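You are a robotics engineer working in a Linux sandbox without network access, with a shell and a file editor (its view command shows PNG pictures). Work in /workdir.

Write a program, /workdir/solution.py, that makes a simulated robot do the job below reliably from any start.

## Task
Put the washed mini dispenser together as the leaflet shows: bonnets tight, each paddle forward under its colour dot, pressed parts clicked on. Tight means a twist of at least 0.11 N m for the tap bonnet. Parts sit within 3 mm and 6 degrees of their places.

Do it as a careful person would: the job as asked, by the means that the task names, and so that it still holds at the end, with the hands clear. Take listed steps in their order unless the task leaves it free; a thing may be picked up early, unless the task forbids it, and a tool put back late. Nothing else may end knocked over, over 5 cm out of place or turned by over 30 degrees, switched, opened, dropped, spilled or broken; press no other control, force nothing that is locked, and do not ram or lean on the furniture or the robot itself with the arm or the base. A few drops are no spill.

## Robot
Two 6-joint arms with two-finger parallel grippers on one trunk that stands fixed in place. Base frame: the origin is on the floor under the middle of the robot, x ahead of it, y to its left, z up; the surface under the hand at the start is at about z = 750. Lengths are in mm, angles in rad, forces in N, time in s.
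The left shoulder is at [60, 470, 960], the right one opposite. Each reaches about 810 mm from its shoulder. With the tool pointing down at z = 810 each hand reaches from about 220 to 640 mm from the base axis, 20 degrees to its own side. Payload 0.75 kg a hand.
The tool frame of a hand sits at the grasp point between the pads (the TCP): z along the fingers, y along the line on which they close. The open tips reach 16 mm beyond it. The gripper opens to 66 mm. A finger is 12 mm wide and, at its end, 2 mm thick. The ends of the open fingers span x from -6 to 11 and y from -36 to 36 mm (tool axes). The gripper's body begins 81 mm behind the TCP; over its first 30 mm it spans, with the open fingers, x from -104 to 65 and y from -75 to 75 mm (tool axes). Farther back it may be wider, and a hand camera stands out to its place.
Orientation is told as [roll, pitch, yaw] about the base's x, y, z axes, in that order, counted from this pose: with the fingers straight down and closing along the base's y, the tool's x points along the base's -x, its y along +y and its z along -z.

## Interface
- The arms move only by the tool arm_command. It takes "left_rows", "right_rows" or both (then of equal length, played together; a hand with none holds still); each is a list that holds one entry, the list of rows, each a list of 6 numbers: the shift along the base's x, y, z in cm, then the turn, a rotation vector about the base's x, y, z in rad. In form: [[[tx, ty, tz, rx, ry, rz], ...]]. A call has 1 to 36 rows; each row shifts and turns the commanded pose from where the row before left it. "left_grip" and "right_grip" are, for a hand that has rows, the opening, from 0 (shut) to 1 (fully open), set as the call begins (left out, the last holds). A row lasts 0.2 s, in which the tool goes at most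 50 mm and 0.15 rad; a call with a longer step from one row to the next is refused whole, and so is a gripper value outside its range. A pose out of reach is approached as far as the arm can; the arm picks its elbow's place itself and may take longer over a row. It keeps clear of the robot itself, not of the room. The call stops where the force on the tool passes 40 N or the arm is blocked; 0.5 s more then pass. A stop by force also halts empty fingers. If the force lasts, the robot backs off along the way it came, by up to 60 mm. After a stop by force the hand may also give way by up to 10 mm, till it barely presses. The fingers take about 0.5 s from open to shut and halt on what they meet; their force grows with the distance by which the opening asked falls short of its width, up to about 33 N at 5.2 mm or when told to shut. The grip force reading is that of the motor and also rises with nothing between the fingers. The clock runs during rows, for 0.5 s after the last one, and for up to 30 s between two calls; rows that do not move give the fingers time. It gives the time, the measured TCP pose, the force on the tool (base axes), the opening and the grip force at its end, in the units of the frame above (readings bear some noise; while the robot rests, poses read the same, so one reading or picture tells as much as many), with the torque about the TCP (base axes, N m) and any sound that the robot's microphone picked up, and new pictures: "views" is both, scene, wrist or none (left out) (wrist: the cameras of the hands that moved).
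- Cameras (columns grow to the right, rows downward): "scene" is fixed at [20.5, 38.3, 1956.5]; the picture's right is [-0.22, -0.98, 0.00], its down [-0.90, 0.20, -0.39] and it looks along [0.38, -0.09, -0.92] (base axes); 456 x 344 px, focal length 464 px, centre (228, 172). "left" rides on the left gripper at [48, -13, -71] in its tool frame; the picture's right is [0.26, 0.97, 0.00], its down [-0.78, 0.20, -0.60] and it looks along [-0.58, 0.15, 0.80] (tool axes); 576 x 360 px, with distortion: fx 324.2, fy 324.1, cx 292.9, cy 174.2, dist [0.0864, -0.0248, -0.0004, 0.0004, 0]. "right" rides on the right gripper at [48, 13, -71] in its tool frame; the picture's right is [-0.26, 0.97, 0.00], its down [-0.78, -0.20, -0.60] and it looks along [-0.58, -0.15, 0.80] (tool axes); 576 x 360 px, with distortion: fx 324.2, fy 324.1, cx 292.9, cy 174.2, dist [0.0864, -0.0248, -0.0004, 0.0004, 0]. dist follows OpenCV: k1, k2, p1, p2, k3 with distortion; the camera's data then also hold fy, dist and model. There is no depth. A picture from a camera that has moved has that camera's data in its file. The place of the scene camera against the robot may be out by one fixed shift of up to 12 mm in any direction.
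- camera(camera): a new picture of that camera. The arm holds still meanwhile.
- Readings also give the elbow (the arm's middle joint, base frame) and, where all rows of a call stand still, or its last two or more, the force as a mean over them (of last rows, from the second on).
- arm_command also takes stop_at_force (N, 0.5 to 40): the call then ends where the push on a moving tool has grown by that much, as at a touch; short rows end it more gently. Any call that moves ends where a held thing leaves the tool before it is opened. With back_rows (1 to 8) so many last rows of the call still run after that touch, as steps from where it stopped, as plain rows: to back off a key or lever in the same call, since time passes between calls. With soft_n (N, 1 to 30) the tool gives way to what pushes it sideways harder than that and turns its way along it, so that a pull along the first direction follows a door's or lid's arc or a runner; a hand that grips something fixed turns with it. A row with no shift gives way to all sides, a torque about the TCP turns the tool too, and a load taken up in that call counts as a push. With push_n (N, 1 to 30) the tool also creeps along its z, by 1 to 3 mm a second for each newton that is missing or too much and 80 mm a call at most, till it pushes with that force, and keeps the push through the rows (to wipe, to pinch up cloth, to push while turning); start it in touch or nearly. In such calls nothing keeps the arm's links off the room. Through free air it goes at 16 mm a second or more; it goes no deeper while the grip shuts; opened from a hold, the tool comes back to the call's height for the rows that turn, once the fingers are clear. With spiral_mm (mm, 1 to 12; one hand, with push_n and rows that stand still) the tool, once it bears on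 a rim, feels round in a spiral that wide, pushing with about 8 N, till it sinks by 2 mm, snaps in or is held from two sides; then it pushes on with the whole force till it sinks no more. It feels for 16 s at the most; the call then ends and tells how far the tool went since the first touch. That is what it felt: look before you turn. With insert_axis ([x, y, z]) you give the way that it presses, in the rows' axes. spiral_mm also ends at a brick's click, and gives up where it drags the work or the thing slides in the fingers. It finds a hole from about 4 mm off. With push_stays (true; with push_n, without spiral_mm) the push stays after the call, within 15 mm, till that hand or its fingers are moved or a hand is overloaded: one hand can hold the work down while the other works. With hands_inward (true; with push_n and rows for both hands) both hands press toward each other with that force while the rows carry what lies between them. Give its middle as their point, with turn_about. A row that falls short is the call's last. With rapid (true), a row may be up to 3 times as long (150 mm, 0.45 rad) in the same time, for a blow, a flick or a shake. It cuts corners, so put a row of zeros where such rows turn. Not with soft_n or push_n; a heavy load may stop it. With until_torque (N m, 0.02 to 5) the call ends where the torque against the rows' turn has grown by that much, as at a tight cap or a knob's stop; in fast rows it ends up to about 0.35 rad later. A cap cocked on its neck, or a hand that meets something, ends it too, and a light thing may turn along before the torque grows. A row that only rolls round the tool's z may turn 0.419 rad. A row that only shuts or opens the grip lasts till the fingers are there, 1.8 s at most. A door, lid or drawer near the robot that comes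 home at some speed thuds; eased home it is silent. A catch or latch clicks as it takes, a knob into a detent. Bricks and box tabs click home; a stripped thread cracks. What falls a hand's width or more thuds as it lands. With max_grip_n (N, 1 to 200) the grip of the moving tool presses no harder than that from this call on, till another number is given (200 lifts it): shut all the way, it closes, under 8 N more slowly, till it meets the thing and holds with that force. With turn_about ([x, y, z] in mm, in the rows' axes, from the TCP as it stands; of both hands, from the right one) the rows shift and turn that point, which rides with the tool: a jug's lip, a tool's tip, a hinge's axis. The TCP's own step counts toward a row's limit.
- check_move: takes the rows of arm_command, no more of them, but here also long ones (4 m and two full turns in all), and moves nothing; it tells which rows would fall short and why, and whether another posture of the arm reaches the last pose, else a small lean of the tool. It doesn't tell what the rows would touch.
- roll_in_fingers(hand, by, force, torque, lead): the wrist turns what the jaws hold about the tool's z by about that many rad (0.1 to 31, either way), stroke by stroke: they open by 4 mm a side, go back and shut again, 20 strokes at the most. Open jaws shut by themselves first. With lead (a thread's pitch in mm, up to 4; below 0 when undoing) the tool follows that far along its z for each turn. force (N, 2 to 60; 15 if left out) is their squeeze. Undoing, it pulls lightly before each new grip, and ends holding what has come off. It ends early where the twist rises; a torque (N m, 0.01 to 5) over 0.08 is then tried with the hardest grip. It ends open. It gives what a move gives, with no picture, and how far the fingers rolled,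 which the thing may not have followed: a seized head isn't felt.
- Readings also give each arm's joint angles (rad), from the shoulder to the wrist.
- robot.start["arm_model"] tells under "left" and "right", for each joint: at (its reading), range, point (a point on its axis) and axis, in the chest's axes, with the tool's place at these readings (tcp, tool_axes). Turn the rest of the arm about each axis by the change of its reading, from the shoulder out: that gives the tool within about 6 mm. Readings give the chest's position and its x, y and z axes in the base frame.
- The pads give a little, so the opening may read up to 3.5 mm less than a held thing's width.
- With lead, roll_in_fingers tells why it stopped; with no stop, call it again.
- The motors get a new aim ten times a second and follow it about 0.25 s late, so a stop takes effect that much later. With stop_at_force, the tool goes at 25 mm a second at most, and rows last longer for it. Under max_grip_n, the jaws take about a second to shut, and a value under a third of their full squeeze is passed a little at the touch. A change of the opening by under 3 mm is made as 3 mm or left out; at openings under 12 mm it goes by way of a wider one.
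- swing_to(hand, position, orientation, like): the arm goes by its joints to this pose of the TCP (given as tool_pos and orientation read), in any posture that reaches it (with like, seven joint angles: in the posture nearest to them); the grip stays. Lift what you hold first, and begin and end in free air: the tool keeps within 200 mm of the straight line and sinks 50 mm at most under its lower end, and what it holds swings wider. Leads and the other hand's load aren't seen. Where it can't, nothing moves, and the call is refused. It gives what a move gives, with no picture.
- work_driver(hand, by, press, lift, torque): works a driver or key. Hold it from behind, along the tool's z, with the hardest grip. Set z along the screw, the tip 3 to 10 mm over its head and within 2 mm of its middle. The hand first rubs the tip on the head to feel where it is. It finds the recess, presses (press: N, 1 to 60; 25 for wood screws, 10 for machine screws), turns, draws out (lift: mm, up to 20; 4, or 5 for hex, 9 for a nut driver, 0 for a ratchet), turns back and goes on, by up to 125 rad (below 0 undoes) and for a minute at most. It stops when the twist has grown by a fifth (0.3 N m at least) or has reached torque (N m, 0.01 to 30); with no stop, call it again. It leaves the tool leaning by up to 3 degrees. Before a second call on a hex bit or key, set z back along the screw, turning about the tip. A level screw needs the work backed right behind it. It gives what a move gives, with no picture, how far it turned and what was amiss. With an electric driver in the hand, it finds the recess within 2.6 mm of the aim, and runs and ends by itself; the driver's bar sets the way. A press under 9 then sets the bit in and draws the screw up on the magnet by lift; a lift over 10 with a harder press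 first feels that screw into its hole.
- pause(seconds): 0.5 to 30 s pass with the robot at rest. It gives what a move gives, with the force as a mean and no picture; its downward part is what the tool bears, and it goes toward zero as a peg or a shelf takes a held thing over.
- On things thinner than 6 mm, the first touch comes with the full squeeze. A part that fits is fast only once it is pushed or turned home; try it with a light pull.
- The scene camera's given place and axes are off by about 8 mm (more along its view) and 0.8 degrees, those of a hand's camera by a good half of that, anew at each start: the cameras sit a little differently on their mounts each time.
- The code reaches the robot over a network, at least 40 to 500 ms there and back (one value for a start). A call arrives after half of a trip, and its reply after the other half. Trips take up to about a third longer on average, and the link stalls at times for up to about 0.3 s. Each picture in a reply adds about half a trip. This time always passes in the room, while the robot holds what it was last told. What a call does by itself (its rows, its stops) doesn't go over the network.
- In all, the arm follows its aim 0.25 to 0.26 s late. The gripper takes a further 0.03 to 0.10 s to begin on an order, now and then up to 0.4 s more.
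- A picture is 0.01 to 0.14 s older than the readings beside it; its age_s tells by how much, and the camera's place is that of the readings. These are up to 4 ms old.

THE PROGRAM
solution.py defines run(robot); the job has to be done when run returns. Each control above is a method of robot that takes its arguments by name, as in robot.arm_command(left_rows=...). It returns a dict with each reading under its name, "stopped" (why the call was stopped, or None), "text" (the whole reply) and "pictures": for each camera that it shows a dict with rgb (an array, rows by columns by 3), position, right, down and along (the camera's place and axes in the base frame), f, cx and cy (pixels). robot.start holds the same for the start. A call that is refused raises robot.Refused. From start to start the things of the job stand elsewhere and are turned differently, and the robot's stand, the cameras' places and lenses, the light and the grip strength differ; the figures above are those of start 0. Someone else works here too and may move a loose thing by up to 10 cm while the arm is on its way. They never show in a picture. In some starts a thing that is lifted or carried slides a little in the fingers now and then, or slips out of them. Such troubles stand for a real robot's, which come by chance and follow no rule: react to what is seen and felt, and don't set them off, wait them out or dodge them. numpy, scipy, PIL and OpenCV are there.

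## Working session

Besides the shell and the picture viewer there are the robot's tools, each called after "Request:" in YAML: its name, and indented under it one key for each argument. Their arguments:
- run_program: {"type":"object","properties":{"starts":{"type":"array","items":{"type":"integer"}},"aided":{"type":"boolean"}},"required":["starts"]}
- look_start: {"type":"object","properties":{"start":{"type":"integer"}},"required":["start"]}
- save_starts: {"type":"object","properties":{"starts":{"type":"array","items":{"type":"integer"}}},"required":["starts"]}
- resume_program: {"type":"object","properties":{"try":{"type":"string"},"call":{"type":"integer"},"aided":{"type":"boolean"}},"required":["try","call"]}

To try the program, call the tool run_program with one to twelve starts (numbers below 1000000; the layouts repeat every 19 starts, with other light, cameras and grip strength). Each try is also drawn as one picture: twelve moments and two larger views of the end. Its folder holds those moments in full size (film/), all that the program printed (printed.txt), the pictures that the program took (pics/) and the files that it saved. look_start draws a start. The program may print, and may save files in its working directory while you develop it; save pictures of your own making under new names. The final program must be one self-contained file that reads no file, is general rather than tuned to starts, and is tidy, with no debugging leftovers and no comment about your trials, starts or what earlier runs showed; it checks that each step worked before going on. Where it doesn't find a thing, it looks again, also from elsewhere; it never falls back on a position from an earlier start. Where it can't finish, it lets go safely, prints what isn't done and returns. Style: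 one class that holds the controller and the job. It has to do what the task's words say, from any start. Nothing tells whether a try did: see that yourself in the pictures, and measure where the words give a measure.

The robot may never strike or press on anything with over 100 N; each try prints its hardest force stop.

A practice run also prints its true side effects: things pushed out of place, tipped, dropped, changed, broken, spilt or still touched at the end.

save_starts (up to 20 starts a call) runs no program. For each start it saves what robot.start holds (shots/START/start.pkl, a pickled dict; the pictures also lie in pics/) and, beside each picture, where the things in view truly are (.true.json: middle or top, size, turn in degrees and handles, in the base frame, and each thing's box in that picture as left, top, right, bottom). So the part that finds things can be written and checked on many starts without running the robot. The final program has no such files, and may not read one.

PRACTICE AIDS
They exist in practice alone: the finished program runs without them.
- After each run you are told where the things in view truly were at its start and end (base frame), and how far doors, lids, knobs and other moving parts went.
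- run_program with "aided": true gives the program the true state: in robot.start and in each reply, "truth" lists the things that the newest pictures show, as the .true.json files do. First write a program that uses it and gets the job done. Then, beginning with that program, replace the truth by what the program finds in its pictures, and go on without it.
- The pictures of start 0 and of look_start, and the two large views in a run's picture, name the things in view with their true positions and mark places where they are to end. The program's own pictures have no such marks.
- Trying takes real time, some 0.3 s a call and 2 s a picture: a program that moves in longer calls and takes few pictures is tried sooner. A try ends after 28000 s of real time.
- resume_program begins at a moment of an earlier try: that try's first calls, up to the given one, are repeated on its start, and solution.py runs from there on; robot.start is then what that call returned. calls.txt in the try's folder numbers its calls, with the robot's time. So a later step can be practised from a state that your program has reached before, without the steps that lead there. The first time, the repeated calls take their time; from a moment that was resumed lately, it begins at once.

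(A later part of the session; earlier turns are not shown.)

Request:
run_program:
  starts: [324,325,326,327,328,329,330,331,332,333,334,335]

```text
start 324: the program ran to its end; ended at 1772 s after 651 calls; force stops 0; side effects: none; picture: runs/045_start324/film.png
truly, at the start (base frame, mm): mini dispenser middle [564.0, -151.0, 870.0], turned -86.0 degrees; bottle collar middle [459.0, 107.0, 778.0], turned -89.0 degrees; tap plunger middle [406.0, -327.0, 780.0], turned -94.0 degrees; tap spring middle [403.0, -377.0, 763.0], turned -94.0 degrees; tap plunger middle [468.0, -331.0, 780.0], turned -94.0 degrees; tap spring middle [479.0, -364.0, 763.0], turned 99.0 degrees; drip pan middle [619.0, -453.0, 766.0], turned -94.0 degrees; drip grille middle [533.0, -447.0, 769.0], turned -94.0 degrees; tank baffle middle [600.0, 100.0, 771.0], turned -89.0 degrees; bottle spike middle [451.0, 242.0, 773.0], turned -89.0 degrees; air filter middle [561.0, 234.0, 764.0], turned -89.0 degrees; tap bonnet middle [400.0, -433.0, 767.0], turned -94.0 degrees; red paddle middle [428.0, -493.0, 764.0], turned -94.0 degrees; tap bonnet middle [462.0, -437.0, 767.0], turned -94.0 degrees; blue paddle middle [425.0, -553.0, 764.0], turned -94.0 degrees; parts tray middle [513.0, 153.0, 756.0], turned -89.0 degrees
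truly, at the end (base frame, mm): mini dispenser middle [559.0, -140.0, 870.0], turned -92.0 degrees; bottle collar middle [601.0, -142.0, 964.0], turned -107.0 degrees; tap plunger middle [468.0, -184.0, 926.0], turned -84.0 degrees; tap plunger middle [471.0, -89.0, 926.0], turned -47.0 degrees; tap spring middle [467.0, -185.0, 923.0], turned 101.0 degrees; drip pan middle [470.0, -137.0, 770.0], turned -92.0 degrees; drip grille middle [471.0, -138.0, 783.0], turned -92.0 degrees; bottle spike middle [601.0, -142.0, 968.0], turned -115.0 degrees; air filter middle [657.0, -219.0, 990.0], turned -86.0 degrees; tap bonnet middle [467.0, -184.0, 923.0], turned -79.0 degrees; red paddle middle [451.0, -88.0, 946.0], turned -92.0 degrees; tap bonnet middle [471.0, -88.0, 923.0], turned -3.0 degrees; blue paddle middle [448.0, -184.0, 946.0], turned -91.0 degrees; parts tray middle [511.0, -446.0, 756.0], turned -94.0 degrees
truly, parts that move: blue cold water paddle turns from 0 (shut) to 20 (open) degrees: -0 at the start, -0 to -0 on the way, -0 at the end
The dispenser is put together.

start 325: the program ran to its end; ended at 1840 s after 603 calls; force stops 0; side effects: none; picture: runs/045_start325/film.png
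truly, at the start (base frame, mm): mini dispenser middle [471.0, 5.0, 870.0], turned -92.0 degrees; bottle collar middle [350.0, 260.0, 778.0], turned -90.0 degrees; tap plunger middle [375.0, -169.0, 780.0], turned -94.0 degrees; tap spring middle [371.0, -219.0, 763.0], turned -94.0 degrees; drip pan middle [525.0, -291.0, 766.0], turned -94.0 degrees; drip grille middle [439.0, -285.0, 769.0], turned -94.0 degrees; tank baffle middle [579.0, 303.0, 770.0], turned 89.0 degrees; bottle spike middle [345.0, 395.0, 773.0], turned -90.0 degrees; air filter middle [386.0, 373.0, 764.0], turned -31.0 degrees; tap bonnet middle [306.0, -270.0, 767.0], turned -94.0 degrees; red paddle middle [334.0, -330.0, 764.0], turned -94.0 degrees; tap bonnet middle [367.0, -274.0, 767.0], turned -94.0 degrees; blue paddle middle [330.0, -390.0, 764.0], turned -94.0 degrees; parts tray middle [417.0, -284.0, 756.0], turned -94.0 degrees; leaflet middle [724.0, -312.0, 883.0], turned -91.0 degrees; parts tray middle [405.0, 305.0, 756.0], turned -90.0 degrees
truly, at the end (base frame, mm): mini dispenser middle [467.0, 2.0, 870.0], turned -91.0 degrees; bottle collar middle [507.0, 3.0, 964.0], turned 152.0 degrees; drip pan middle [378.0, 2.0, 770.0], turned -91.0 degrees; drip grille middle [378.0, 2.0, 783.0], turned 90.0 degrees; bottle spike middle [507.0, 3.0, 968.0], turned -10.0 degrees; red paddle middle [358.0, 51.0, 946.0], turned -88.0 degrees; tap bonnet middle [377.0, 51.0, 923.0], turned 41.0 degrees; blue paddle middle [357.0, -45.0, 946.0], turned -90.0 degrees; parts tray middle [405.0, 305.0, 756.0], turned -90.0 degrees; parts tray middle [417.0, -284.0, 756.0], turned -94.0 degrees; dispenser plug middle [670.0, -625.0, 930.0], turned 180.0 degrees
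truly, parts that move: blue cold water paddle turns from 0 (shut) to 20 (open) degrees: -0 at the start, -0 to -0 on the way, -0 at the end; red hot water paddle turns from 0 (shut) to 20 (open) degrees: -0 at the start, -0 to -0 on the way, -0 at the end
The dispenser is put together.

start 326: the program ran to its end; ended at 1725 s after 573 calls; force stops 0; side effects: none; picture: runs/045_start326/film.png
truly, at the start (base frame, mm): mini dispenser middle [466.0, -3.0, 870.0], turned -94.0 degrees; bottle collar middle [350.0, 260.0, 778.0], turned -90.0 degrees; tap plunger middle [293.0, -173.0, 780.0], turned -90.0 degrees; tap spring middle [293.0, -223.0, 763.0], turned -90.0 degrees; tap plunger middle [355.0, -173.0, 780.0], turned -90.0 degrees; tap spring middle [355.0, -223.0, 763.0], turned -90.0 degrees; drip pan middle [513.0, -285.0, 766.0], turned -90.0 degrees; drip grille middle [427.0, -285.0, 769.0], turned -90.0 degrees; tank baffle middle [510.0, 465.0, 770.0], turned 167.0 degrees; bottle spike middle [345.0, 395.0, 773.0], turned -90.0 degrees; air filter middle [401.0, 386.0, 764.0], turned -128.0 degrees; tap bonnet middle [293.0, -279.0, 767.0], turned -90.0 degrees; red paddle middle [325.0, -337.0, 764.0], turned -90.0 degrees; tap bonnet middle [355.0, -279.0, 767.0], turned -90.0 degrees; blue paddle middle [325.0, -397.0, 764.0], turned -90.0 degrees; parts tray middle [405.0, -285.0, 756.0], turned -90.0 degrees
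truly, at the end (base frame, mm): mini dispenser middle [464.0, -6.0, 870.0], turned -92.0 degrees; bottle collar middle [504.0, -7.0, 964.0], turned 17.0 degrees; tap plunger middle [371.0, -51.0, 926.0], turned -152.0 degrees; tap spring middle [371.0, -51.0, 923.0], turned -88.0 degrees; drip pan middle [374.0, -3.0, 770.0], turned -92.0 degrees; drip grille middle [374.0, -4.0, 783.0], turned 89.0 degrees; bottle spike middle [504.0, -7.0, 968.0], turned -11.0 degrees; air filter middle [561.0, -86.0, 990.0], turned -121.0 degrees; tap bonnet middle [375.0, 45.0, 923.0], turned 163.0 degrees; red paddle middle [356.0, 46.0, 946.0], turned -93.0 degrees; tap bonnet middle [371.0, -51.0, 923.0], turned -106.0 degrees; blue paddle middle [352.0, -50.0, 946.0], turned -92.0 degrees; parts tray middle [405.0, 305.0, 756.0], turned -90.0 degrees; parts tray middle [405.0, -285.0, 756.0], turned -90.0 degrees; dispenser plug middle [670.0, -625.0, 930.0], turned 180.0 degrees
truly, parts that move: blue cold water paddle turns from 0 (shut) to 20 (open) degrees: -0 at the start, -0 to -0 on the way, -0 at the end; red hot water paddle turns from 0 (shut) to 20 (open) degrees: -0 at the start, -0 to -0 on the way, -0 at the end
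The dispenser is put together.

start 327: the program ran to its end; ended at 1926 s after 663 calls; force stops 5, the hardest at 40 N; side effects: none; picture: runs/045_start327/film.png
truly, at the start (base frame, mm): mini dispenser middle [554.0, -144.0, 870.0], turned -89.0 degrees; bottle collar middle [451.0, 107.0, 778.0], turned -91.0 degrees; tap plunger middle [399.0, -314.0, 780.0], turned -88.0 degrees; tap spring middle [400.0, -364.0, 763.0], turned -88.0 degrees; tap plunger middle [461.0, -311.0, 780.0], turned -88.0 degrees; tap spring middle [462.0, -361.0, 763.0], turned -88.0 degrees; drip pan middle [622.0, -418.0, 766.0], turned -88.0 degrees; drip grille middle [536.0, -421.0, 769.0], turned -88.0 degrees; tank baffle middle [591.0, 96.0, 771.0], turned -91.0 degrees; bottle spike middle [447.0, 243.0, 773.0], turned -91.0 degrees; air filter middle [542.0, 219.0, 764.0], turned 162.0 degrees; tap bonnet middle [402.0, -420.0, 767.0], turned -88.0 degrees; red paddle middle [437.0, -476.0, 764.0], turned -88.0 degrees; tap bonnet middle [464.0, -417.0, 767.0], turned -88.0 degrees; blue paddle middle [439.0, -536.0, 764.0], turned -88.0 degrees; parts tray middle [506.0, 152.0, 756.0], turned -91.0 degrees
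truly, at the end (base frame, mm): mini dispenser middle [544.0, -132.0, 870.0], turned -95.0 degrees; bottle collar middle [585.0, -136.0, 964.0], turned -111.0 degrees; tap plunger middle [449.0, -171.0, 926.0], turned -81.0 degrees; tap spring middle [449.0, -171.0, 923.0], turned -80.0 degrees; tap plunger middle [459.0, -75.0, 926.0], turned -69.0 degrees; tap spring middle [458.0, -75.0, 923.0], turned -143.0 degrees; drip pan middle [454.0, -123.0, 770.0], turned -96.0 degrees; drip grille middle [453.0, -123.0, 783.0], turned -96.0 degrees; bottle spike middle [585.0, -136.0, 968.0], turned -40.0 degrees; air filter middle [636.0, -217.0, 990.0], turned 178.0 degrees; tap bonnet middle [449.0, -171.0, 923.0], turned -125.0 degrees; red paddle middle [438.0, -74.0, 946.0], turned -95.0 degrees; tap bonnet middle [458.0, -75.0, 923.0], turned 7.0 degrees; blue paddle middle [429.0, -169.0, 946.0], turned -95.0 degrees; parts tray middle [515.0, -422.0, 756.0], turned -88.0 degrees
truly, parts that move: blue cold water paddle turns from 0 (shut) to 20 (open) degrees: -0 at the start, -0 to -0 on the way, -0 at the end; red hot water paddle turns from 0 (shut) to 20 (open) degrees: -0 at the start, -0 to -0 on the way, -0 at the end
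The dispenser is put together.

start 328: the program ran to its end; ended at 1607 s after 565 calls; force stops 0; side effects: none; picture: runs/045_start328/film.png
truly, at the start (base frame, mm): mini dispenser middle [468.0, -156.0, 870.0], turned -84.0 degrees; bottle collar middle [350.0, 110.0, 778.0], turned -90.0 degrees; tap plunger middle [293.0, -323.0, 780.0], turned -90.0 degrees; drip pan middle [513.0, -435.0, 766.0], turned -90.0 degrees; drip grille middle [427.0, -435.0, 769.0], turned -90.0 degrees; tank baffle middle [490.0, 100.0, 771.0], turned -90.0 degrees; bottle spike middle [345.0, 245.0, 773.0], turned -90.0 degrees; air filter middle [455.0, 235.0, 764.0], turned -90.0 degrees; tap bonnet middle [293.0, -429.0, 767.0], turned -90.0 degrees; red paddle middle [325.0, -487.0, 764.0], turned -90.0 degrees; tap bonnet middle [355.0, -429.0, 767.0], turned -90.0 degrees; blue paddle middle [325.0, -547.0, 764.0], turned -90.0 degrees; parts tray middle [405.0, -435.0, 756.0], turned -90.0 degrees; red hot water paddle middle [754.0, 301.0, 950.0], turned to -0.0 degrees (shut 0.0, open 20.0); leaflet middle [670.0, -497.0, 883.0], turned -90.0 degrees
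truly, at the end (base frame, mm): mini dispenser middle [468.0, -158.0, 870.0], turned -83.0 degrees; bottle collar middle [508.0, -152.0, 964.0], turned -113.0 degrees; tap plunger middle [384.0, -218.0, 926.0], turned -82.0 degrees; tap spring middle [373.0, -123.0, 923.0], turned -75.0 degrees; tap plunger middle [372.0, -123.0, 926.0], turned -58.0 degrees; tap spring middle [384.0, -217.0, 923.0], turned -67.0 degrees; drip pan middle [380.0, -169.0, 770.0], turned -83.0 degrees; drip grille middle [379.0, -170.0, 783.0], turned 98.0 degrees; bottle spike middle [508.0, -152.0, 968.0], turned -98.0 degrees; air filter middle [577.0, -221.0, 990.0], turned -50.0 degrees; tap bonnet middle [384.0, -217.0, 923.0], turned -83.0 degrees; red paddle middle [353.0, -125.0, 946.0], turned -83.0 degrees; tap bonnet middle [372.0, -122.0, 923.0], turned -90.0 degrees; blue paddle middle [365.0, -220.0, 946.0], turned -82.0 degrees; parts tray middle [405.0, -435.0, 756.0], turned -90.0 degrees; leaflet middle [670.0, -497.0, 883.0], turned -90.0 degrees
truly, parts that move: red hot water paddle turns from 0 (shut) to 20 (open) degrees: -0 at the start, -0 to -0 on the way, -0 at the end; blue cold water paddle turns from 0 (shut) to 20 (open) degrees: -0 at the start, -0 to -0 on the way, -0 at the end
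The dispenser is put together.

start 329: the program ran to its end; ended at 1903 s after 682 calls; force stops 0; side effects: none; picture: runs/045_start329/film.png
truly, at the start (base frame, mm): mini dispenser middle [600.0, -40.0, 870.0], turned -90.0 degrees; bottle collar middle [500.0, 210.0, 778.0], turned -90.0 degrees; tap plunger middle [444.0, -228.0, 780.0], turned -87.0 degrees; tap spring middle [447.0, -278.0, 763.0], turned -87.0 degrees; tap plunger middle [506.0, -224.0, 780.0], turned -87.0 degrees; tap spring middle [557.0, -242.0, 763.0], turned 171.0 degrees; drip pan middle [670.0, -327.0, 766.0], turned -87.0 degrees; drip grille middle [584.0, -332.0, 769.0], turned -87.0 degrees; tank baffle middle [640.0, 200.0, 771.0], turned -90.0 degrees; bottle spike middle [495.0, 345.0, 773.0], turned -90.0 degrees; air filter middle [605.0, 335.0, 764.0], turned -90.0 degrees; tap bonnet middle [450.0, -334.0, 767.0], turned -87.0 degrees; red paddle middle [486.0, -390.0, 764.0], turned -87.0 degrees; tap bonnet middle [512.0, -330.0, 767.0], turned -87.0 degrees; blue paddle middle [489.0, -449.0, 764.0], turned -87.0 degrees; parts tray middle [562.0, -333.0, 756.0], turned -87.0 degrees
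truly, at the end (base frame, mm): mini dispenser middle [572.0, -55.0, 870.0], turned -92.0 degrees; bottle collar middle [613.0, -57.0, 964.0], turned -69.0 degrees; tap plunger middle [483.0, -5.0, 926.0], turned -3.0 degrees; drip pan middle [483.0, -53.0, 770.0], turned -92.0 degrees; drip grille middle [483.0, -54.0, 783.0], turned 89.0 degrees; bottle spike middle [613.0, -57.0, 968.0], turned -144.0 degrees; air filter middle [671.0, -134.0, 990.0], turned -49.0 degrees; tap bonnet middle [481.0, -101.0, 923.0], turned -169.0 degrees; red paddle middle [464.0, -4.0, 946.0], turned -91.0 degrees; tap bonnet middle [483.0, -5.0, 923.0], turned 36.0 degrees; blue paddle middle [461.0, -100.0, 946.0], turned -92.0 degrees; parts tray middle [562.0, -333.0, 756.0], turned -87.0 degrees
truly, parts that move: blue cold water paddle turns from 0 (shut) to 20 (open) degrees: -0 at the start, -0 to -0 on the way, -0 at the end; red hot water paddle turns from 0 (shut) to 20 (open) degrees: -0 at the start, -0 to -0 on the way, -0 at the end
The dispenser is put together.

start 330: the program ran to its end; ended at 1687 s after 593 calls; force stops 0; side effects: none; picture: runs/045_start330/film.png
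truly, at the start (base frame, mm): mini dispenser middle [459.0, -53.0, 870.0], turned -87.0 degrees; bottle collar middle [387.0, 209.0, 778.0], turned -86.0 degrees; tap plunger middle [306.0, -220.0, 780.0], turned -93.0 degrees; tap spring middle [303.0, -270.0, 763.0], turned -93.0 degrees; tap plunger middle [367.0, -223.0, 780.0], turned -93.0 degrees; tap spring middle [365.0, -273.0, 763.0], turned -93.0 degrees; drip pan middle [520.0, -342.0, 766.0], turned -93.0 degrees; drip grille middle [434.0, -338.0, 769.0], turned -93.0 degrees; tank baffle middle [527.0, 207.0, 771.0], turned -86.0 degrees; bottle spike middle [373.0, 343.0, 773.0], turned -86.0 degrees; air filter middle [446.0, 318.0, 764.0], turned 133.0 degrees; tap bonnet middle [301.0, -326.0, 767.0], turned -93.0 degrees; red paddle middle [330.0, -385.0, 764.0], turned -93.0 degrees; tap bonnet middle [363.0, -329.0, 767.0], turned -93.0 degrees; blue paddle middle [327.0, -445.0, 764.0], turned -93.0 degrees; parts tray middle [439.0, 257.0, 756.0], turned -86.0 degrees
truly, at the end (base frame, mm): mini dispenser middle [458.0, -52.0, 870.0], turned -88.0 degrees; bottle collar middle [499.0, -50.0, 964.0], turned -102.0 degrees; tap plunger middle [368.0, -103.0, 926.0], turned -83.0 degrees; tap spring middle [368.0, -103.0, 923.0], turned -83.0 degrees; tap plunger middle [365.0, -7.0, 926.0], turned -150.0 degrees; drip pan middle [369.0, -54.0, 770.0], turned -88.0 degrees; drip grille middle [369.0, -54.0, 783.0], turned -89.0 degrees; bottle spike middle [499.0, -50.0, 968.0], turned -104.0 degrees; air filter middle [561.0, -124.0, 990.0], turned 106.0 degrees; tap bonnet middle [365.0, -7.0, 923.0], turned 165.0 degrees; red paddle middle [346.0, -8.0, 946.0], turned -88.0 degrees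; tap bonnet middle [369.0, -103.0, 923.0], turned -104.0 degrees; blue paddle middle [349.0, -104.0, 946.0], turned -88.0 degrees; parts tray middle [412.0, -337.0, 756.0], turned -93.0 degrees; parts tray middle [439.0, 257.0, 756.0], turned -86.0 degrees; dispenser plug middle [670.0, -675.0, 930.0], turned 180.0 degrees
truly, parts that move: blue cold water paddle turns from 0 (shut) to 20 (open) degrees: -0 at the start, -0 to -0 on the way, -0 at the end; red hot water paddle turns from 0 (shut) to 20 (open) degrees: -0 at the start, -0 to -0 on the way, -0 at the end
The dispenser is put together.

start 331: the program ran to its end; ended at 1907 s after 639 calls; force stops 0; side effects: none; picture: runs/045_start331/film.png
truly, at the start (base frame, mm): mini dispenser middle [551.0, 10.0, 870.0], turned -90.0 degrees; bottle collar middle [450.0, 260.0, 778.0], turned -90.0 degrees; tap plunger middle [393.0, -173.0, 780.0], turned -90.0 degrees; tap spring middle [393.0, -223.0, 763.0], turned -90.0 degrees; tap plunger middle [455.0, -173.0, 780.0], turned -90.0 degrees; tap spring middle [455.0, -223.0, 763.0], turned -90.0 degrees; drip pan middle [613.0, -285.0, 766.0], turned -90.0 degrees; drip grille middle [527.0, -285.0, 769.0], turned -90.0 degrees; tank baffle middle [622.0, 494.0, 767.0], turned 179.0 degrees; bottle spike middle [445.0, 395.0, 773.0], turned -90.0 degrees; air filter middle [555.0, 385.0, 764.0], turned -90.0 degrees; tap bonnet middle [393.0, -279.0, 767.0], turned -90.0 degrees; red paddle middle [425.0, -337.0, 764.0], turned -90.0 degrees; tap bonnet middle [455.0, -279.0, 767.0], turned -90.0 degrees; blue paddle middle [425.0, -397.0, 764.0], turned -90.0 degrees; parts tray middle [505.0, -285.0, 756.0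], turned -90.0 degrees
truly, at the end (base frame, mm): mini dispenser middle [516.0, -3.0, 870.0], turned -90.0 degrees; bottle collar middle [557.0, -3.0, 964.0], turned -122.0 degrees; tap plunger middle [426.0, -53.0, 926.0], turned -8.0 degrees; drip pan middle [427.0, -3.0, 770.0], turned -90.0 degrees; drip grille middle [427.0, -4.0, 783.0], turned -90.0 degrees; bottle spike middle [557.0, -3.0, 968.0], turned -4.0 degrees; air filter middle [617.0, -79.0, 990.0], turned -121.0 degrees; tap bonnet middle [426.0, -52.0, 923.0], turned 6.0 degrees; red paddle middle [405.0, 44.0, 946.0], turned -89.0 degrees; tap bonnet middle [425.0, 44.0, 923.0], turned 52.0 degrees; blue paddle middle [406.0, -52.0, 946.0], turned -89.0 degrees; parts tray middle [505.0, 305.0, 756.0], turned -90.0 degrees; parts tray middle [505.0, -285.0, 756.0], turned -90.0 degrees
truly, parts that move: blue cold water paddle turns from 0 (shut) to 20 (open) degrees: -0 at the start, -0 to -0 on the way, -0 at the end; red hot water paddle turns from 0 (shut) to 20 (open) degrees: -0 at the start, -0 to -0 on the way, -0 at the end
The dispenser is put together.

start 332: the program ran to its end; ended at 2085 s after 763 calls; force stops 0; side effects: none; picture: runs/045_start332/film.png
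truly, at the start (base frame, mm): mini dispenser middle [464.0, -97.0, 870.0], turned -91.0 degrees; bottle collar middle [349.0, 159.0, 778.0], turned -89.0 degrees; tap plunger middle [301.0, -265.0, 780.0], turned -88.0 degrees; tap spring middle [303.0, -315.0, 763.0], turned -88.0 degrees; tap plunger middle [363.0, -262.0, 780.0], turned -88.0 degrees; tap spring middle [365.0, -312.0, 763.0], turned -88.0 degrees; drip pan middle [525.0, -368.0, 766.0], turned -88.0 degrees; drip grille middle [439.0, -371.0, 769.0], turned -88.0 degrees; tank baffle middle [535.0, 309.0, 771.0], turned -58.0 degrees; bottle spike middle [342.0, 294.0, 773.0], turned -89.0 degrees; air filter middle [444.0, 279.0, 764.0], turned -177.0 degrees; tap bonnet middle [305.0, -371.0, 767.0], turned -88.0 degrees; red paddle middle [339.0, -427.0, 764.0], turned -88.0 degrees; tap bonnet middle [367.0, -368.0, 767.0], turned -88.0 degrees; blue paddle middle [342.0, -487.0, 764.0], turned -88.0 degrees; parts tray middle [404.0, 205.0, 756.0], turned -89.0 degrees
truly, at the end (base frame, mm): mini dispenser middle [462.0, -98.0, 870.0], turned -91.0 degrees; bottle collar middle [504.0, -98.0, 964.0], turned -64.0 degrees; drip pan middle [373.0, -98.0, 770.0], turned -91.0 degrees; drip grille middle [374.0, -99.0, 783.0], turned 90.0 degrees; bottle spike middle [504.0, -98.0, 968.0], turned -95.0 degrees; air filter middle [561.0, -175.0, 990.0], turned -163.0 degrees; tap bonnet middle [371.0, -145.0, 923.0], turned 173.0 degrees; red paddle middle [352.0, -49.0, 946.0], turned -89.0 degrees; tap bonnet middle [372.0, -49.0, 923.0], turned 81.0 degrees; blue paddle middle [351.0, -145.0, 946.0], turned -90.0 degrees; parts tray middle [417.0, -372.0, 756.0], turned -88.0 degrees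; parts tray middle [404.0, 205.0, 756.0], turned -89.0 degrees
truly, parts that move: blue cold water paddle turns from 0 (shut) to 20 (open) degrees: -0 at the start, -0 to -0 on the way, -0 at the end; red hot water paddle turns from 0 (shut) to 20 (open) degrees: -0 at the start, -0 to -0 on the way, -0 at the end
The dispenser is put together.

start 333: the program ran to its end; ended at 1816 s after 677 calls; force stops 0; side effects: none; picture: runs/045_start333/film.png
truly, at the start (base frame, mm): mini dispenser middle [459.0, 1.0, 870.0], turned -86.0 degrees; bottle collar middle [350.0, 260.0, 778.0], turned -90.0 degrees; tap plunger middle [353.0, -173.0, 780.0], turned -89.0 degrees; tap spring middle [354.0, -223.0, 763.0], turned -89.0 degrees; drip pan middle [514.0, -281.0, 766.0], turned -89.0 degrees; drip grille middle [428.0, -283.0, 769.0], turned -89.0 degrees; tank baffle middle [490.0, 250.0, 771.0], turned -90.0 degrees; bottle spike middle [345.0, 395.0, 773.0], turned -90.0 degrees; air filter middle [443.0, 373.0, 764.0], turned -26.0 degrees; tap bonnet middle [293.0, -280.0, 767.0], turned -89.0 degrees; red paddle middle [327.0, -338.0, 764.0], turned -89.0 degrees; tap bonnet middle [355.0, -279.0, 767.0], turned -89.0 degrees; blue paddle middle [328.0, -398.0, 764.0], turned -89.0 degrees; parts tray middle [406.0, -284.0, 756.0], turned -89.0 degrees; parts tray middle [405.0, 305.0, 756.0], turned -90.0 degrees; leaflet middle [699.0, -343.0, 883.0], turned -91.0 degrees
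truly, at the end (base frame, mm): mini dispenser middle [457.0, -2.0, 870.0], turned -86.0 degrees; bottle collar middle [498.0, 2.0, 964.0], turned 15.0 degrees; tap plunger middle [370.0, -57.0, 926.0], turned -79.0 degrees; drip pan middle [368.0, -9.0, 770.0], turned -85.0 degrees; drip grille middle [369.0, -10.0, 783.0], turned -85.0 degrees; bottle spike middle [498.0, 2.0, 968.0], turned -30.0 degrees; tap bonnet middle [370.0, -56.0, 923.0], turned 55.0 degrees; red paddle middle [343.0, 38.0, 946.0], turned -85.0 degrees; tap bonnet middle [363.0, 39.0, 923.0], turned 172.0 degrees; blue paddle middle [350.0, -58.0, 946.0], turned -86.0 degrees; parts tray middle [405.0, 305.0, 756.0], turned -90.0 degrees; parts tray middle [406.0, -284.0, 756.0], turned -89.0 degrees; dispenser plug middle [670.0, -625.0, 930.0], turned 180.0 degrees
truly, parts that move: blue cold water paddle turns from 0 (shut) to 20 (open) degrees: -0 at the start, -0 to -0 on the way, -0 at the end; red hot water paddle turns from 0 (shut) to 20 (open) degrees: -0 at the start, -0 to -0 on the way, -0 at the end
The dispenser is put together.

start 334: the program ran to its end; ended at 1655 s after 606 calls; force stops 0; side effects: none; picture: runs/045_start334/film.png
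truly, at the start (base frame, mm): mini dispenser middle [450.0, -90.0, 870.0], turned -90.0 degrees; bottle collar middle [348.0, 163.0, 778.0], turned -90.0 degrees; tap plunger middle [307.0, -261.0, 780.0], turned -92.0 degrees; tap spring middle [305.0, -311.0, 763.0], turned -92.0 degrees; tap plunger middle [369.0, -263.0, 780.0], turned -92.0 degrees; tap spring middle [367.0, -313.0, 763.0], turned -92.0 degrees; drip pan middle [523.0, -380.0, 766.0], turned -92.0 degrees; drip grille middle [437.0, -377.0, 769.0], turned -92.0 degrees; tank baffle middle [526.0, 277.0, 771.0], turned 0.0 degrees; bottle spike middle [342.0, 298.0, 773.0], turned -90.0 degrees; air filter middle [452.0, 289.0, 764.0], turned -90.0 degrees; tap bonnet middle [303.0, -367.0, 767.0], turned -92.0 degrees; red paddle middle [334.0, -426.0, 764.0], turned -92.0 degrees; tap bonnet middle [365.0, -368.0, 767.0], turned -92.0 degrees; blue paddle middle [332.0, -485.0, 764.0], turned -92.0 degrees; parts tray middle [403.0, 209.0, 756.0], turned -90.0 degrees
truly, at the end (base frame, mm): mini dispenser middle [447.0, -87.0, 870.0], turned -92.0 degrees; bottle collar middle [489.0, -88.0, 964.0], turned -66.0 degrees; drip pan middle [357.0, -85.0, 770.0], turned -91.0 degrees; drip grille middle [356.0, -85.0, 783.0], turned -90.0 degrees; bottle spike middle [489.0, -88.0, 968.0], turned -172.0 degrees; air filter middle [545.0, -165.0, 990.0], turned 179.0 degrees; tap bonnet middle [355.0, -132.0, 923.0], turned 49.0 degrees; red paddle middle [338.0, -36.0, 946.0], turned -90.0 degrees; tap bonnet middle [358.0, -36.0, 923.0], turned 159.0 degrees; blue paddle middle [335.0, -132.0, 946.0], turned -91.0 degrees; parts tray middle [415.0, -376.0, 756.0], turned -92.0 degrees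; parts tray middle [403.0, 209.0, 756.0], turned -90.0 degrees
truly, parts that move: blue cold water paddle turns from 0 (shut) to 20 (open) degrees: -0 at the start, -0 to -0 on the way, -0 at the end; red hot water paddle turns from 0 (shut) to 20 (open) degrees: -0 at the start, -0 to -0 on the way, -0 at the end
The dispenser is put together.

start 335: the program ran to its end; ended at 2576 s after 919 calls; force stops 0; side effects: none; picture: runs/045_start335/film.png
truly, at the start (base frame, mm): mini dispenser middle [557.0, -5.0, 870.0], turned -87.0 degrees; bottle collar middle [450.0, 260.0, 778.0], turned -90.0 degrees; tap plunger middle [393.0, -173.0, 780.0], turned -90.0 degrees; tap spring middle [393.0, -223.0, 763.0], turned -90.0 degrees; tap plunger middle [455.0, -173.0, 780.0], turned -90.0 degrees; tap spring middle [455.0, -223.0, 763.0], turned -90.0 degrees; drip pan middle [613.0, -285.0, 766.0], turned -90.0 degrees; drip grille middle [527.0, -285.0, 769.0], turned -90.0 degrees; tank baffle middle [667.0, 331.0, 770.0], turned 59.0 degrees; bottle spike middle [445.0, 395.0, 773.0], turned -90.0 degrees; air filter middle [555.0, 385.0, 764.0], turned -90.0 degrees; tap bonnet middle [393.0, -279.0, 767.0], turned -90.0 degrees; red paddle middle [425.0, -337.0, 764.0], turned -90.0 degrees; tap bonnet middle [455.0, -279.0, 767.0], turned -90.0 degrees; blue paddle middle [425.0, -397.0, 764.0], turned -90.0 degrees; parts tray middle [505.0, -285.0, 756.0], turned -90.0 degrees
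truly, at the end (base frame, mm): mini dispenser middle [531.0, -19.0, 870.0], turned -89.0 degrees; bottle collar middle [572.0, -20.0, 964.0], turned -139.0 degrees; tap plunger middle [441.0, -68.0, 926.0], turned -127.0 degrees; drip pan middle [442.0, -19.0, 770.0], turned -89.0 degrees; drip grille middle [443.0, -20.0, 783.0], turned -89.0 degrees; bottle spike middle [572.0, -20.0, 968.0], turned -154.0 degrees; air filter middle [633.0, -93.0, 990.0], turned -6.0 degrees; tap bonnet middle [440.0, 28.0, 923.0], turned 158.0 degrees; red paddle middle [420.0, 28.0, 946.0], turned -89.0 degrees; tap bonnet middle [441.0, -68.0, 923.0], turned -129.0 degrees; blue paddle middle [422.0, -68.0, 946.0], turned -89.0 degrees; parts tray middle [505.0, 305.0, 756.0], turned -90.0 degrees; parts tray middle [505.0, -287.0, 756.0], turned -90.0 degrees
truly, parts that move: blue cold water paddle turns from 0 (shut) to 20 (open) degrees: -0 at the start, -0 to -0 on the way, -0 at the end; red hot water paddle turns from 0 (shut) to 20 (open) degrees: -0 at the start, -0 to -0 on the way, -0 at the end
The dispenser is put together.
```

```bash
cd /workdir; ls runs/045_start324 runs/045_start324/film | head -40; cat runs/045_start324/printed.txt; head -5 runs/045_start324/calls.txt | cut -c1-300; tail -5 runs/045_start324/calls.txt | cut -c1-300; ls dev; cat dev/sum.py
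```

```text
runs/045_start324:
calls.txt
film
film.png
pics
printed.txt
solution.py

runs/045_start324/film:
00_0s.png
01_48s.png
02_93s.png
03_162s.png
04_268s.png
05_426s.png
06_596s.png
07_825s.png
08_1019s.png
09_1255s.png
10_1472s.png
11_1772s.png
The dispenser is put together.
1 2.9 s arm_command
2 3.7 s arm_command
3 7.5 s arm_command
4 8.2 s arm_command
5 13.8 s arm_command
647 1760.3 s arm_command
648 1761.1 s arm_command
649 1766.4 s arm_command
650 1767.2 s arm_command
651 1771.9 s arm_command
b1.py
ba.py
ba0.pkl
ba11.pkl
c1.py
c2.py
c3.py
c4.py
cal0.pkl
cl.py
cov.py
cov2.py
cp.py
crop.py
d1.py
d2.py
d3.py
d4.py
d5.py
d6.py
d7.py
d8.py
d9.py
dall.sh
devkit.py
dist.py
dry.py
dsum.py
ed.py
edge.py
fcase.py
fell.py
fin.py
fing.py
fsheet.py
g5.pkl
g6.py
g7.py
g8.py
geo.py
ins.py
k1.py
k2.py
k3.py
k4.py
k5.py
k6.py
k7.py
k8.py
k9.py
lag.py
lib0.py
lint.py
load.py
low.py
m1.py
m10.py
m11.py
m12.py
m13.py
m2.py
m3.py
m4.py
m5.py
m9.py
mk.sh
mkd.sh
q3.py
r1.py
r10.py
r2.py
r3.py
r4.py
r5.py
r6.py
r6b.py
r7.py
r8.py
r9.py
rep.py
run_part.py
s1.py
s2.py
s3.py
s4.py
s5.pkl
seq.py
sfit.py
sheet.py
slide.py
spr.py
st.sh
sum.py
sw.py
t1.py
t10.py
t11.py
t12.py
t13.py
t14.py
t15.py
t16.py
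t17.py
t18.py
t19.py
t2.py
t20.py
t21.py
t22.py
t3.py
t4.py
t5.py
t6.py
t7.py
t8.py
t9.py
tilt.py
tr.py
tt.py
tw.py
v.sh
v4.pkl
x1.py
x10.py
x11.py
x12.py
x13.py
x2.py
x3.py
x4.py
x5.py
x6.py
x7.py
x8.py
x9.py
xc.py
xd.py
xr.sh
z2.py
import sys,re
for run in sys.argv[1:]:
    txt=open(f'/workdir/runs/{run}/dev.txt').read()
    parts=re.split(r'(?=\[\d+ \d+s\] STEP \d+)',txt); out=[]
    for k,p in enumerate(parts):
        ns=[int(a) for a in re.findall(r'^\[(\d+) ',p,re.M)]
        f=''.join(c*p.count(key) for c,key in (('g','at grasp'),('r','] relay'),('S','] strokes'),('P','] tool merit'),('!','heard: pop'),('?','] settled'),('X','stopped in'),('O','out of reach'),('T','thud'),('N','route NONE')))
        f=re.sub(r'(.)\1{3,}',lambda m:f'{m[1]}{len(m[0])}',f)
        out.append(f"{k-1}:{ns[-1]-ns[0]}{f.replace('g?','') if k else f}")
    print(run[-3:],' '.join(out))
```

View /workdir/runs/045_start325/film.png

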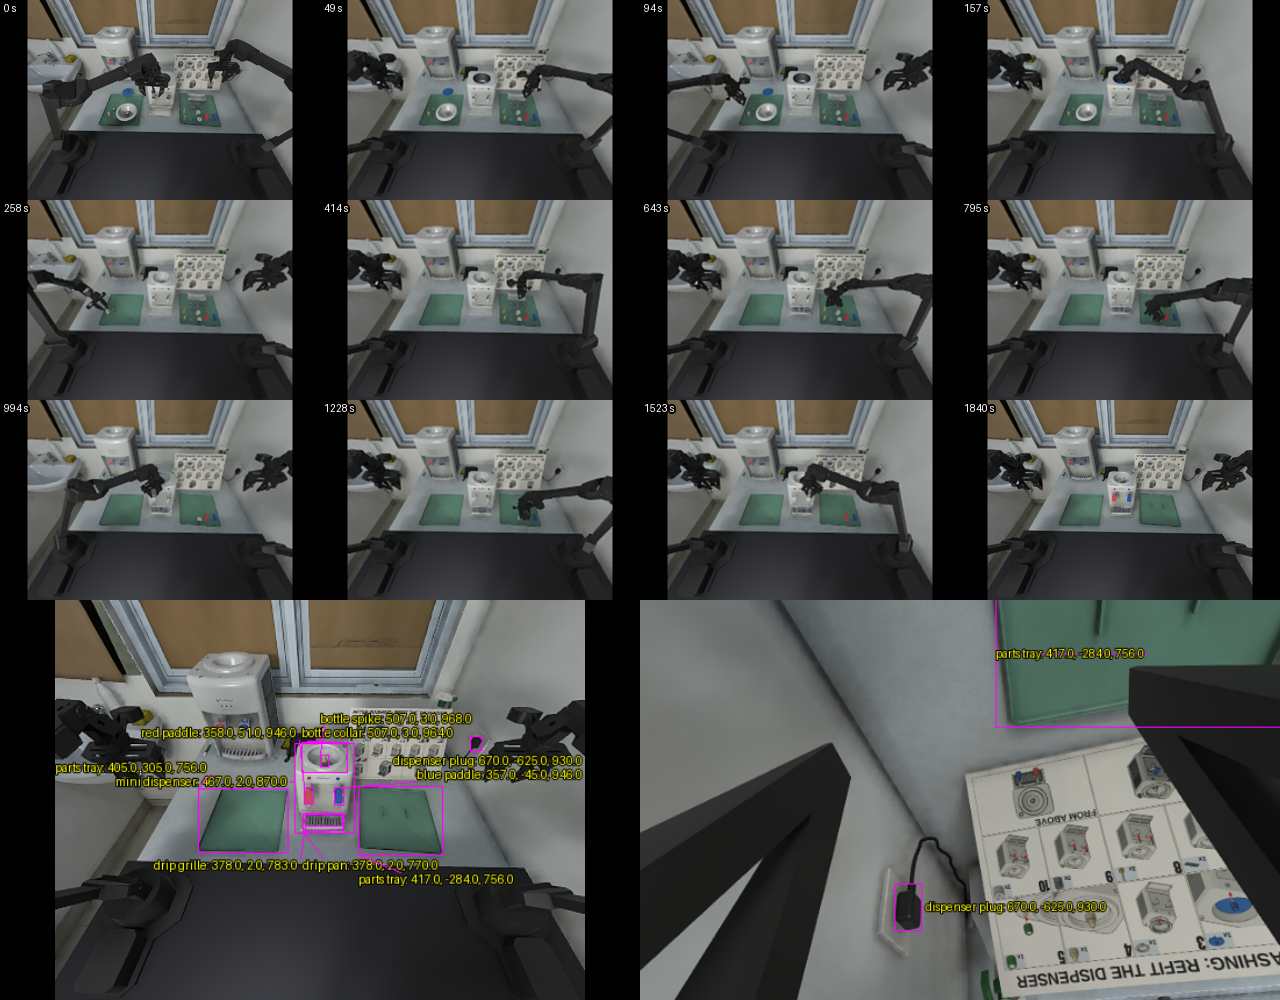

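```bash
cd /workdir; cat > tmp/chk.py <<'EOF'
import numpy as np
# start: dispenser start, dispenser end, parts (x, y, z[, yaw])
R={
324:((564,-151,-86),(559,-140,-92),dict(collar=(601,-142,964),spike=(601,-142,968),filter=(657,-219,990),pan=(470,-137,770,-92),grille=(471,-138,783,-92),bb=(467,-184,923),rb=(471,-88,923),red=(451,-88,946,-92),blue=(448,-184,946,-91))),
325:((471,5,-92),(467,2,-91),dict(collar=(507,3,964),spike=(507,3,968),pan=(378,2,770,-91),grille=(378,2,783,90),rb=(377,51,923),red=(358,51,946,-88),blue=(357,-45,946,-90))),
326:((466,-3,-94),(464,-6,-92),dict(collar=(504,-7,964),spike=(504,-7,968),filter=(561,-86,990),pan=(374,-3,770,-92),grille=(374,-4,783,89),rb=(375,45,923),bb=(371,-51,923),red=(356,46,946,-93),blue=(352,-50,946,-92))),
327:((554,-144,-89),(544,-132,-95),dict(collar=(585,-136,964),spike=(585,-136,968),filter=(636,-217,990),pan=(454,-123,770,-96),grille=(453,-123,783,-96),bb=(449,-171,923),rb=(458,-75,923),red=(438,-74,946,-95),blue=(429,-169,946,-95))),
328:((468,-156,-84),(468,-158,-83),dict(collar=(508,-152,964),spike=(508,-152,968),filter=(577,-221,990),pan=(380,-169,770,-83),grille=(379,-170,783,98),bb=(384,-217,923),rb=(372,-122,923),red=(353,-125,946,-83),blue=(365,-220,946,-82))),
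329:((600,-40,-90),(572,-55,-92),dict(collar=(613,-57,964),spike=(613,-57,968),filter=(671,-134,990),pan=(483,-53,770,-92),grille=(483,-54,783,89),bb=(481,-101,923),rb=(483,-5,923),red=(464,-4,946,-91),blue=(461,-100,946,-92))),
330:((459,-53,-87),(458,-52,-88),dict(collar=(499,-50,964),spike=(499,-50,968),filter=(561,-124,990),pan=(369,-54,770,-88),grille=(369,-54,783,-89),rb=(365,-7,923),bb=(369,-103,923),red=(346,-8,946,-88),blue=(349,-104,946,-88))),
331:((551,10,-90),(516,-3,-90),dict(collar=(557,-3,964),spike=(557,-3,968),filter=(617,-79,990),pan=(427,-3,770,-90),grille=(427,-4,783,-90),bb=(426,-52,923),rb=(425,44,923),red=(405,44,946,-89),blue=(406,-52,946,-89))),
332:((464,-97,-91),(462,-98,-91),dict(collar=(504,-98,964),spike=(504,-98,968),filter=(561,-175,990),pan=(373,-98,770,-91),grille=(374,-99,783,90),bb=(371,-145,923),rb=(372,-49,923),red=(352,-49,946,-89),blue=(351,-145,946,-90))),
333:((459,1,-86),(457,-2,-86),dict(collar=(498,2,964),spike=(498,2,968),pan=(368,-9,770,-85),grille=(369,-10,783,-85),bb=(370,-56,923),rb=(363,39,923),red=(343,38,946,-85),blue=(350,-58,946,-86))),
334:((450,-90,-90),(447,-87,-92),dict(collar=(489,-88,964),spike=(489,-88,968),filter=(545,-165,990),pan=(357,-85,770,-91),grille=(356,-85,783,-90),bb=(355,-132,923),rb=(358,-36,923),red=(338,-36,946,-90),blue=(335,-132,946,-91))),
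335:((557,-5,-87),(531,-19,-89),dict(collar=(572,-20,964),spike=(572,-20,968),filter=(633,-93,990),pan=(442,-19,770,-89),grille=(443,-20,783,-89),rb=(440,28,923),bb=(441,-68,923),red=(420,28,946,-89),blue=(422,-68,946,-89))),
}
S=dict(collar=(40.7,0,964),spike=(40.7,0,968),filter=(100.5,-75,990),pan=(-89.2,0,770),grille=(-89.2,0,783),rb=(-90.5,48.15,923),bb=(-90.5,-48.15,923),red=(-110,48.15,946),blue=(-110,-48.15,946))
for n,(a,d,P) in R.items():
    t=np.radians(d[2]+90); M=np.array([[np.cos(t),np.sin(t)],[-np.sin(t),np.cos(t)]])
    o={k:np.linalg.norm(np.r_[M@(np.array(p[:2])-d[:2]),p[2]]-S[k]) for k,p in P.items()}
    y={k:(p[3]-d[2]+90)%180-90 for k,p in P.items() if len(p)>3}
    k=max(o,key=o.get)
    print(n,'dispenser moved %.0f mm, %d deg;'%(np.hypot(a[0]-d[0],a[1]-d[1]),d[2]-a[2]),'worst offset',k,'%.1f mm;'%o[k],'turns',y)
EOF
python3 tmp/chk.py; cat dev/sheet.py; for n in 325 333; do ls runs/045_start$n/pics | grep -c png; ls runs/045_start$n/pics | grep png | tail -4; done
```

```text
324 dispenser moved 12 mm, -6 deg; worst offset grille 1.6 mm; turns {'pan': 0, 'grille': 0, 'red': 0, 'blue': 1}
325 dispenser moved 5 mm, 1 deg; worst offset collar 1.8 mm; turns {'pan': 0, 'grille': 1, 'red': 3, 'blue': 1}
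326 dispenser moved 4 mm, 2 deg; worst offset filter 1.7 mm; turns {'pan': 0, 'grille': 1, 'red': -1, 'blue': 0}
327 dispenser moved 16 mm, -6 deg; worst offset grille 2.5 mm; turns {'pan': -1, 'grille': -1, 'red': 0, 'blue': 0}
328 dispenser moved 2 mm, 1 deg; worst offset red 1.4 mm; turns {'pan': 0, 'grille': 1, 'red': 0, 'blue': 1}
329 dispenser moved 32 mm, -2 deg; worst offset grille 2.1 mm; turns {'pan': 0, 'grille': 1, 'red': 1, 'blue': 0}
330 dispenser moved 1 mm, -1 deg; worst offset pan 1.1 mm; turns {'pan': 0, 'grille': -1, 'red': 0, 'blue': 0}
331 dispenser moved 37 mm, 0 deg; worst offset red 1.5 mm; turns {'pan': 0, 'grille': 0, 'red': 1, 'blue': 1}
332 dispenser moved 2 mm, 0 deg; worst offset grille 2.8 mm; turns {'pan': 0, 'grille': 1, 'red': 2, 'blue': 1}
333 dispenser moved 4 mm, 0 deg; worst offset grille 2.0 mm; turns {'pan': 1, 'grille': 1, 'red': 1, 'blue': 0}
334 dispenser moved 4 mm, -2 deg; worst offset grille 2.2 mm; turns {'pan': 1, 'grille': 2, 'red': 2, 'blue': 1}
335 dispenser moved 30 mm, -2 deg; worst offset collar 1.7 mm; turns {'pan': 0, 'grille': 0, 'red': 0, 'blue': 0}
import sys,glob,cv2,numpy as np
run=sys.argv[1]; ims=[]
for n in sys.argv[2].split(','):
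    f=[g for g in glob.glob(f'/workdir/runs/{run}/pics/{int(n):03d}_*.png') if 'scene' not in g][0]
    im=cv2.imread(f)[::-1,::-1].astype(np.float32); im=np.uint8(255*np.clip(im/np.percentile(im,99.7),0,1)**.85).copy()
    cv2.putText(im,n,(5,22),0,.8,(0,255,255),2); ims.append(im)
c=int(sys.argv[3]) if sys.argv[3:] else 3
while len(ims)%c: ims.append(ims[0]*0)
cv2.imwrite('/workdir/tmp/a.png',np.vstack([np.hstack(ims[i:i+c]) for i in range(0,len(ims),c)]))
136
660_right.png
662_right.png
664_right.png
669_right.png
148
729_right.png
738_right.png
740_right.png
742_right.png
```

```bash
cd /workdir; python3 - <<'EOF'
import glob,cv2,numpy as np
ims=[]
for n in range(324,336):
    f=sorted(glob.glob(f'runs/045_start{n}/pics/*_right.png'))[-1]
    im=cv2.imread(f)[::-1,::-1].astype(np.float32); im=np.uint8(255*np.clip(im/np.percentile(im,99.7),0,1)**.85).copy()
    cv2.putText(im,str(n),(5,22),0,.8,(0,255,255),2); ims.append(im)
cv2.imwrite('tmp/a.png',np.vstack([np.hstack(ims[i:i+3]) for i in range(0,12,3)]))
EOF
```

```text
(no output)
```

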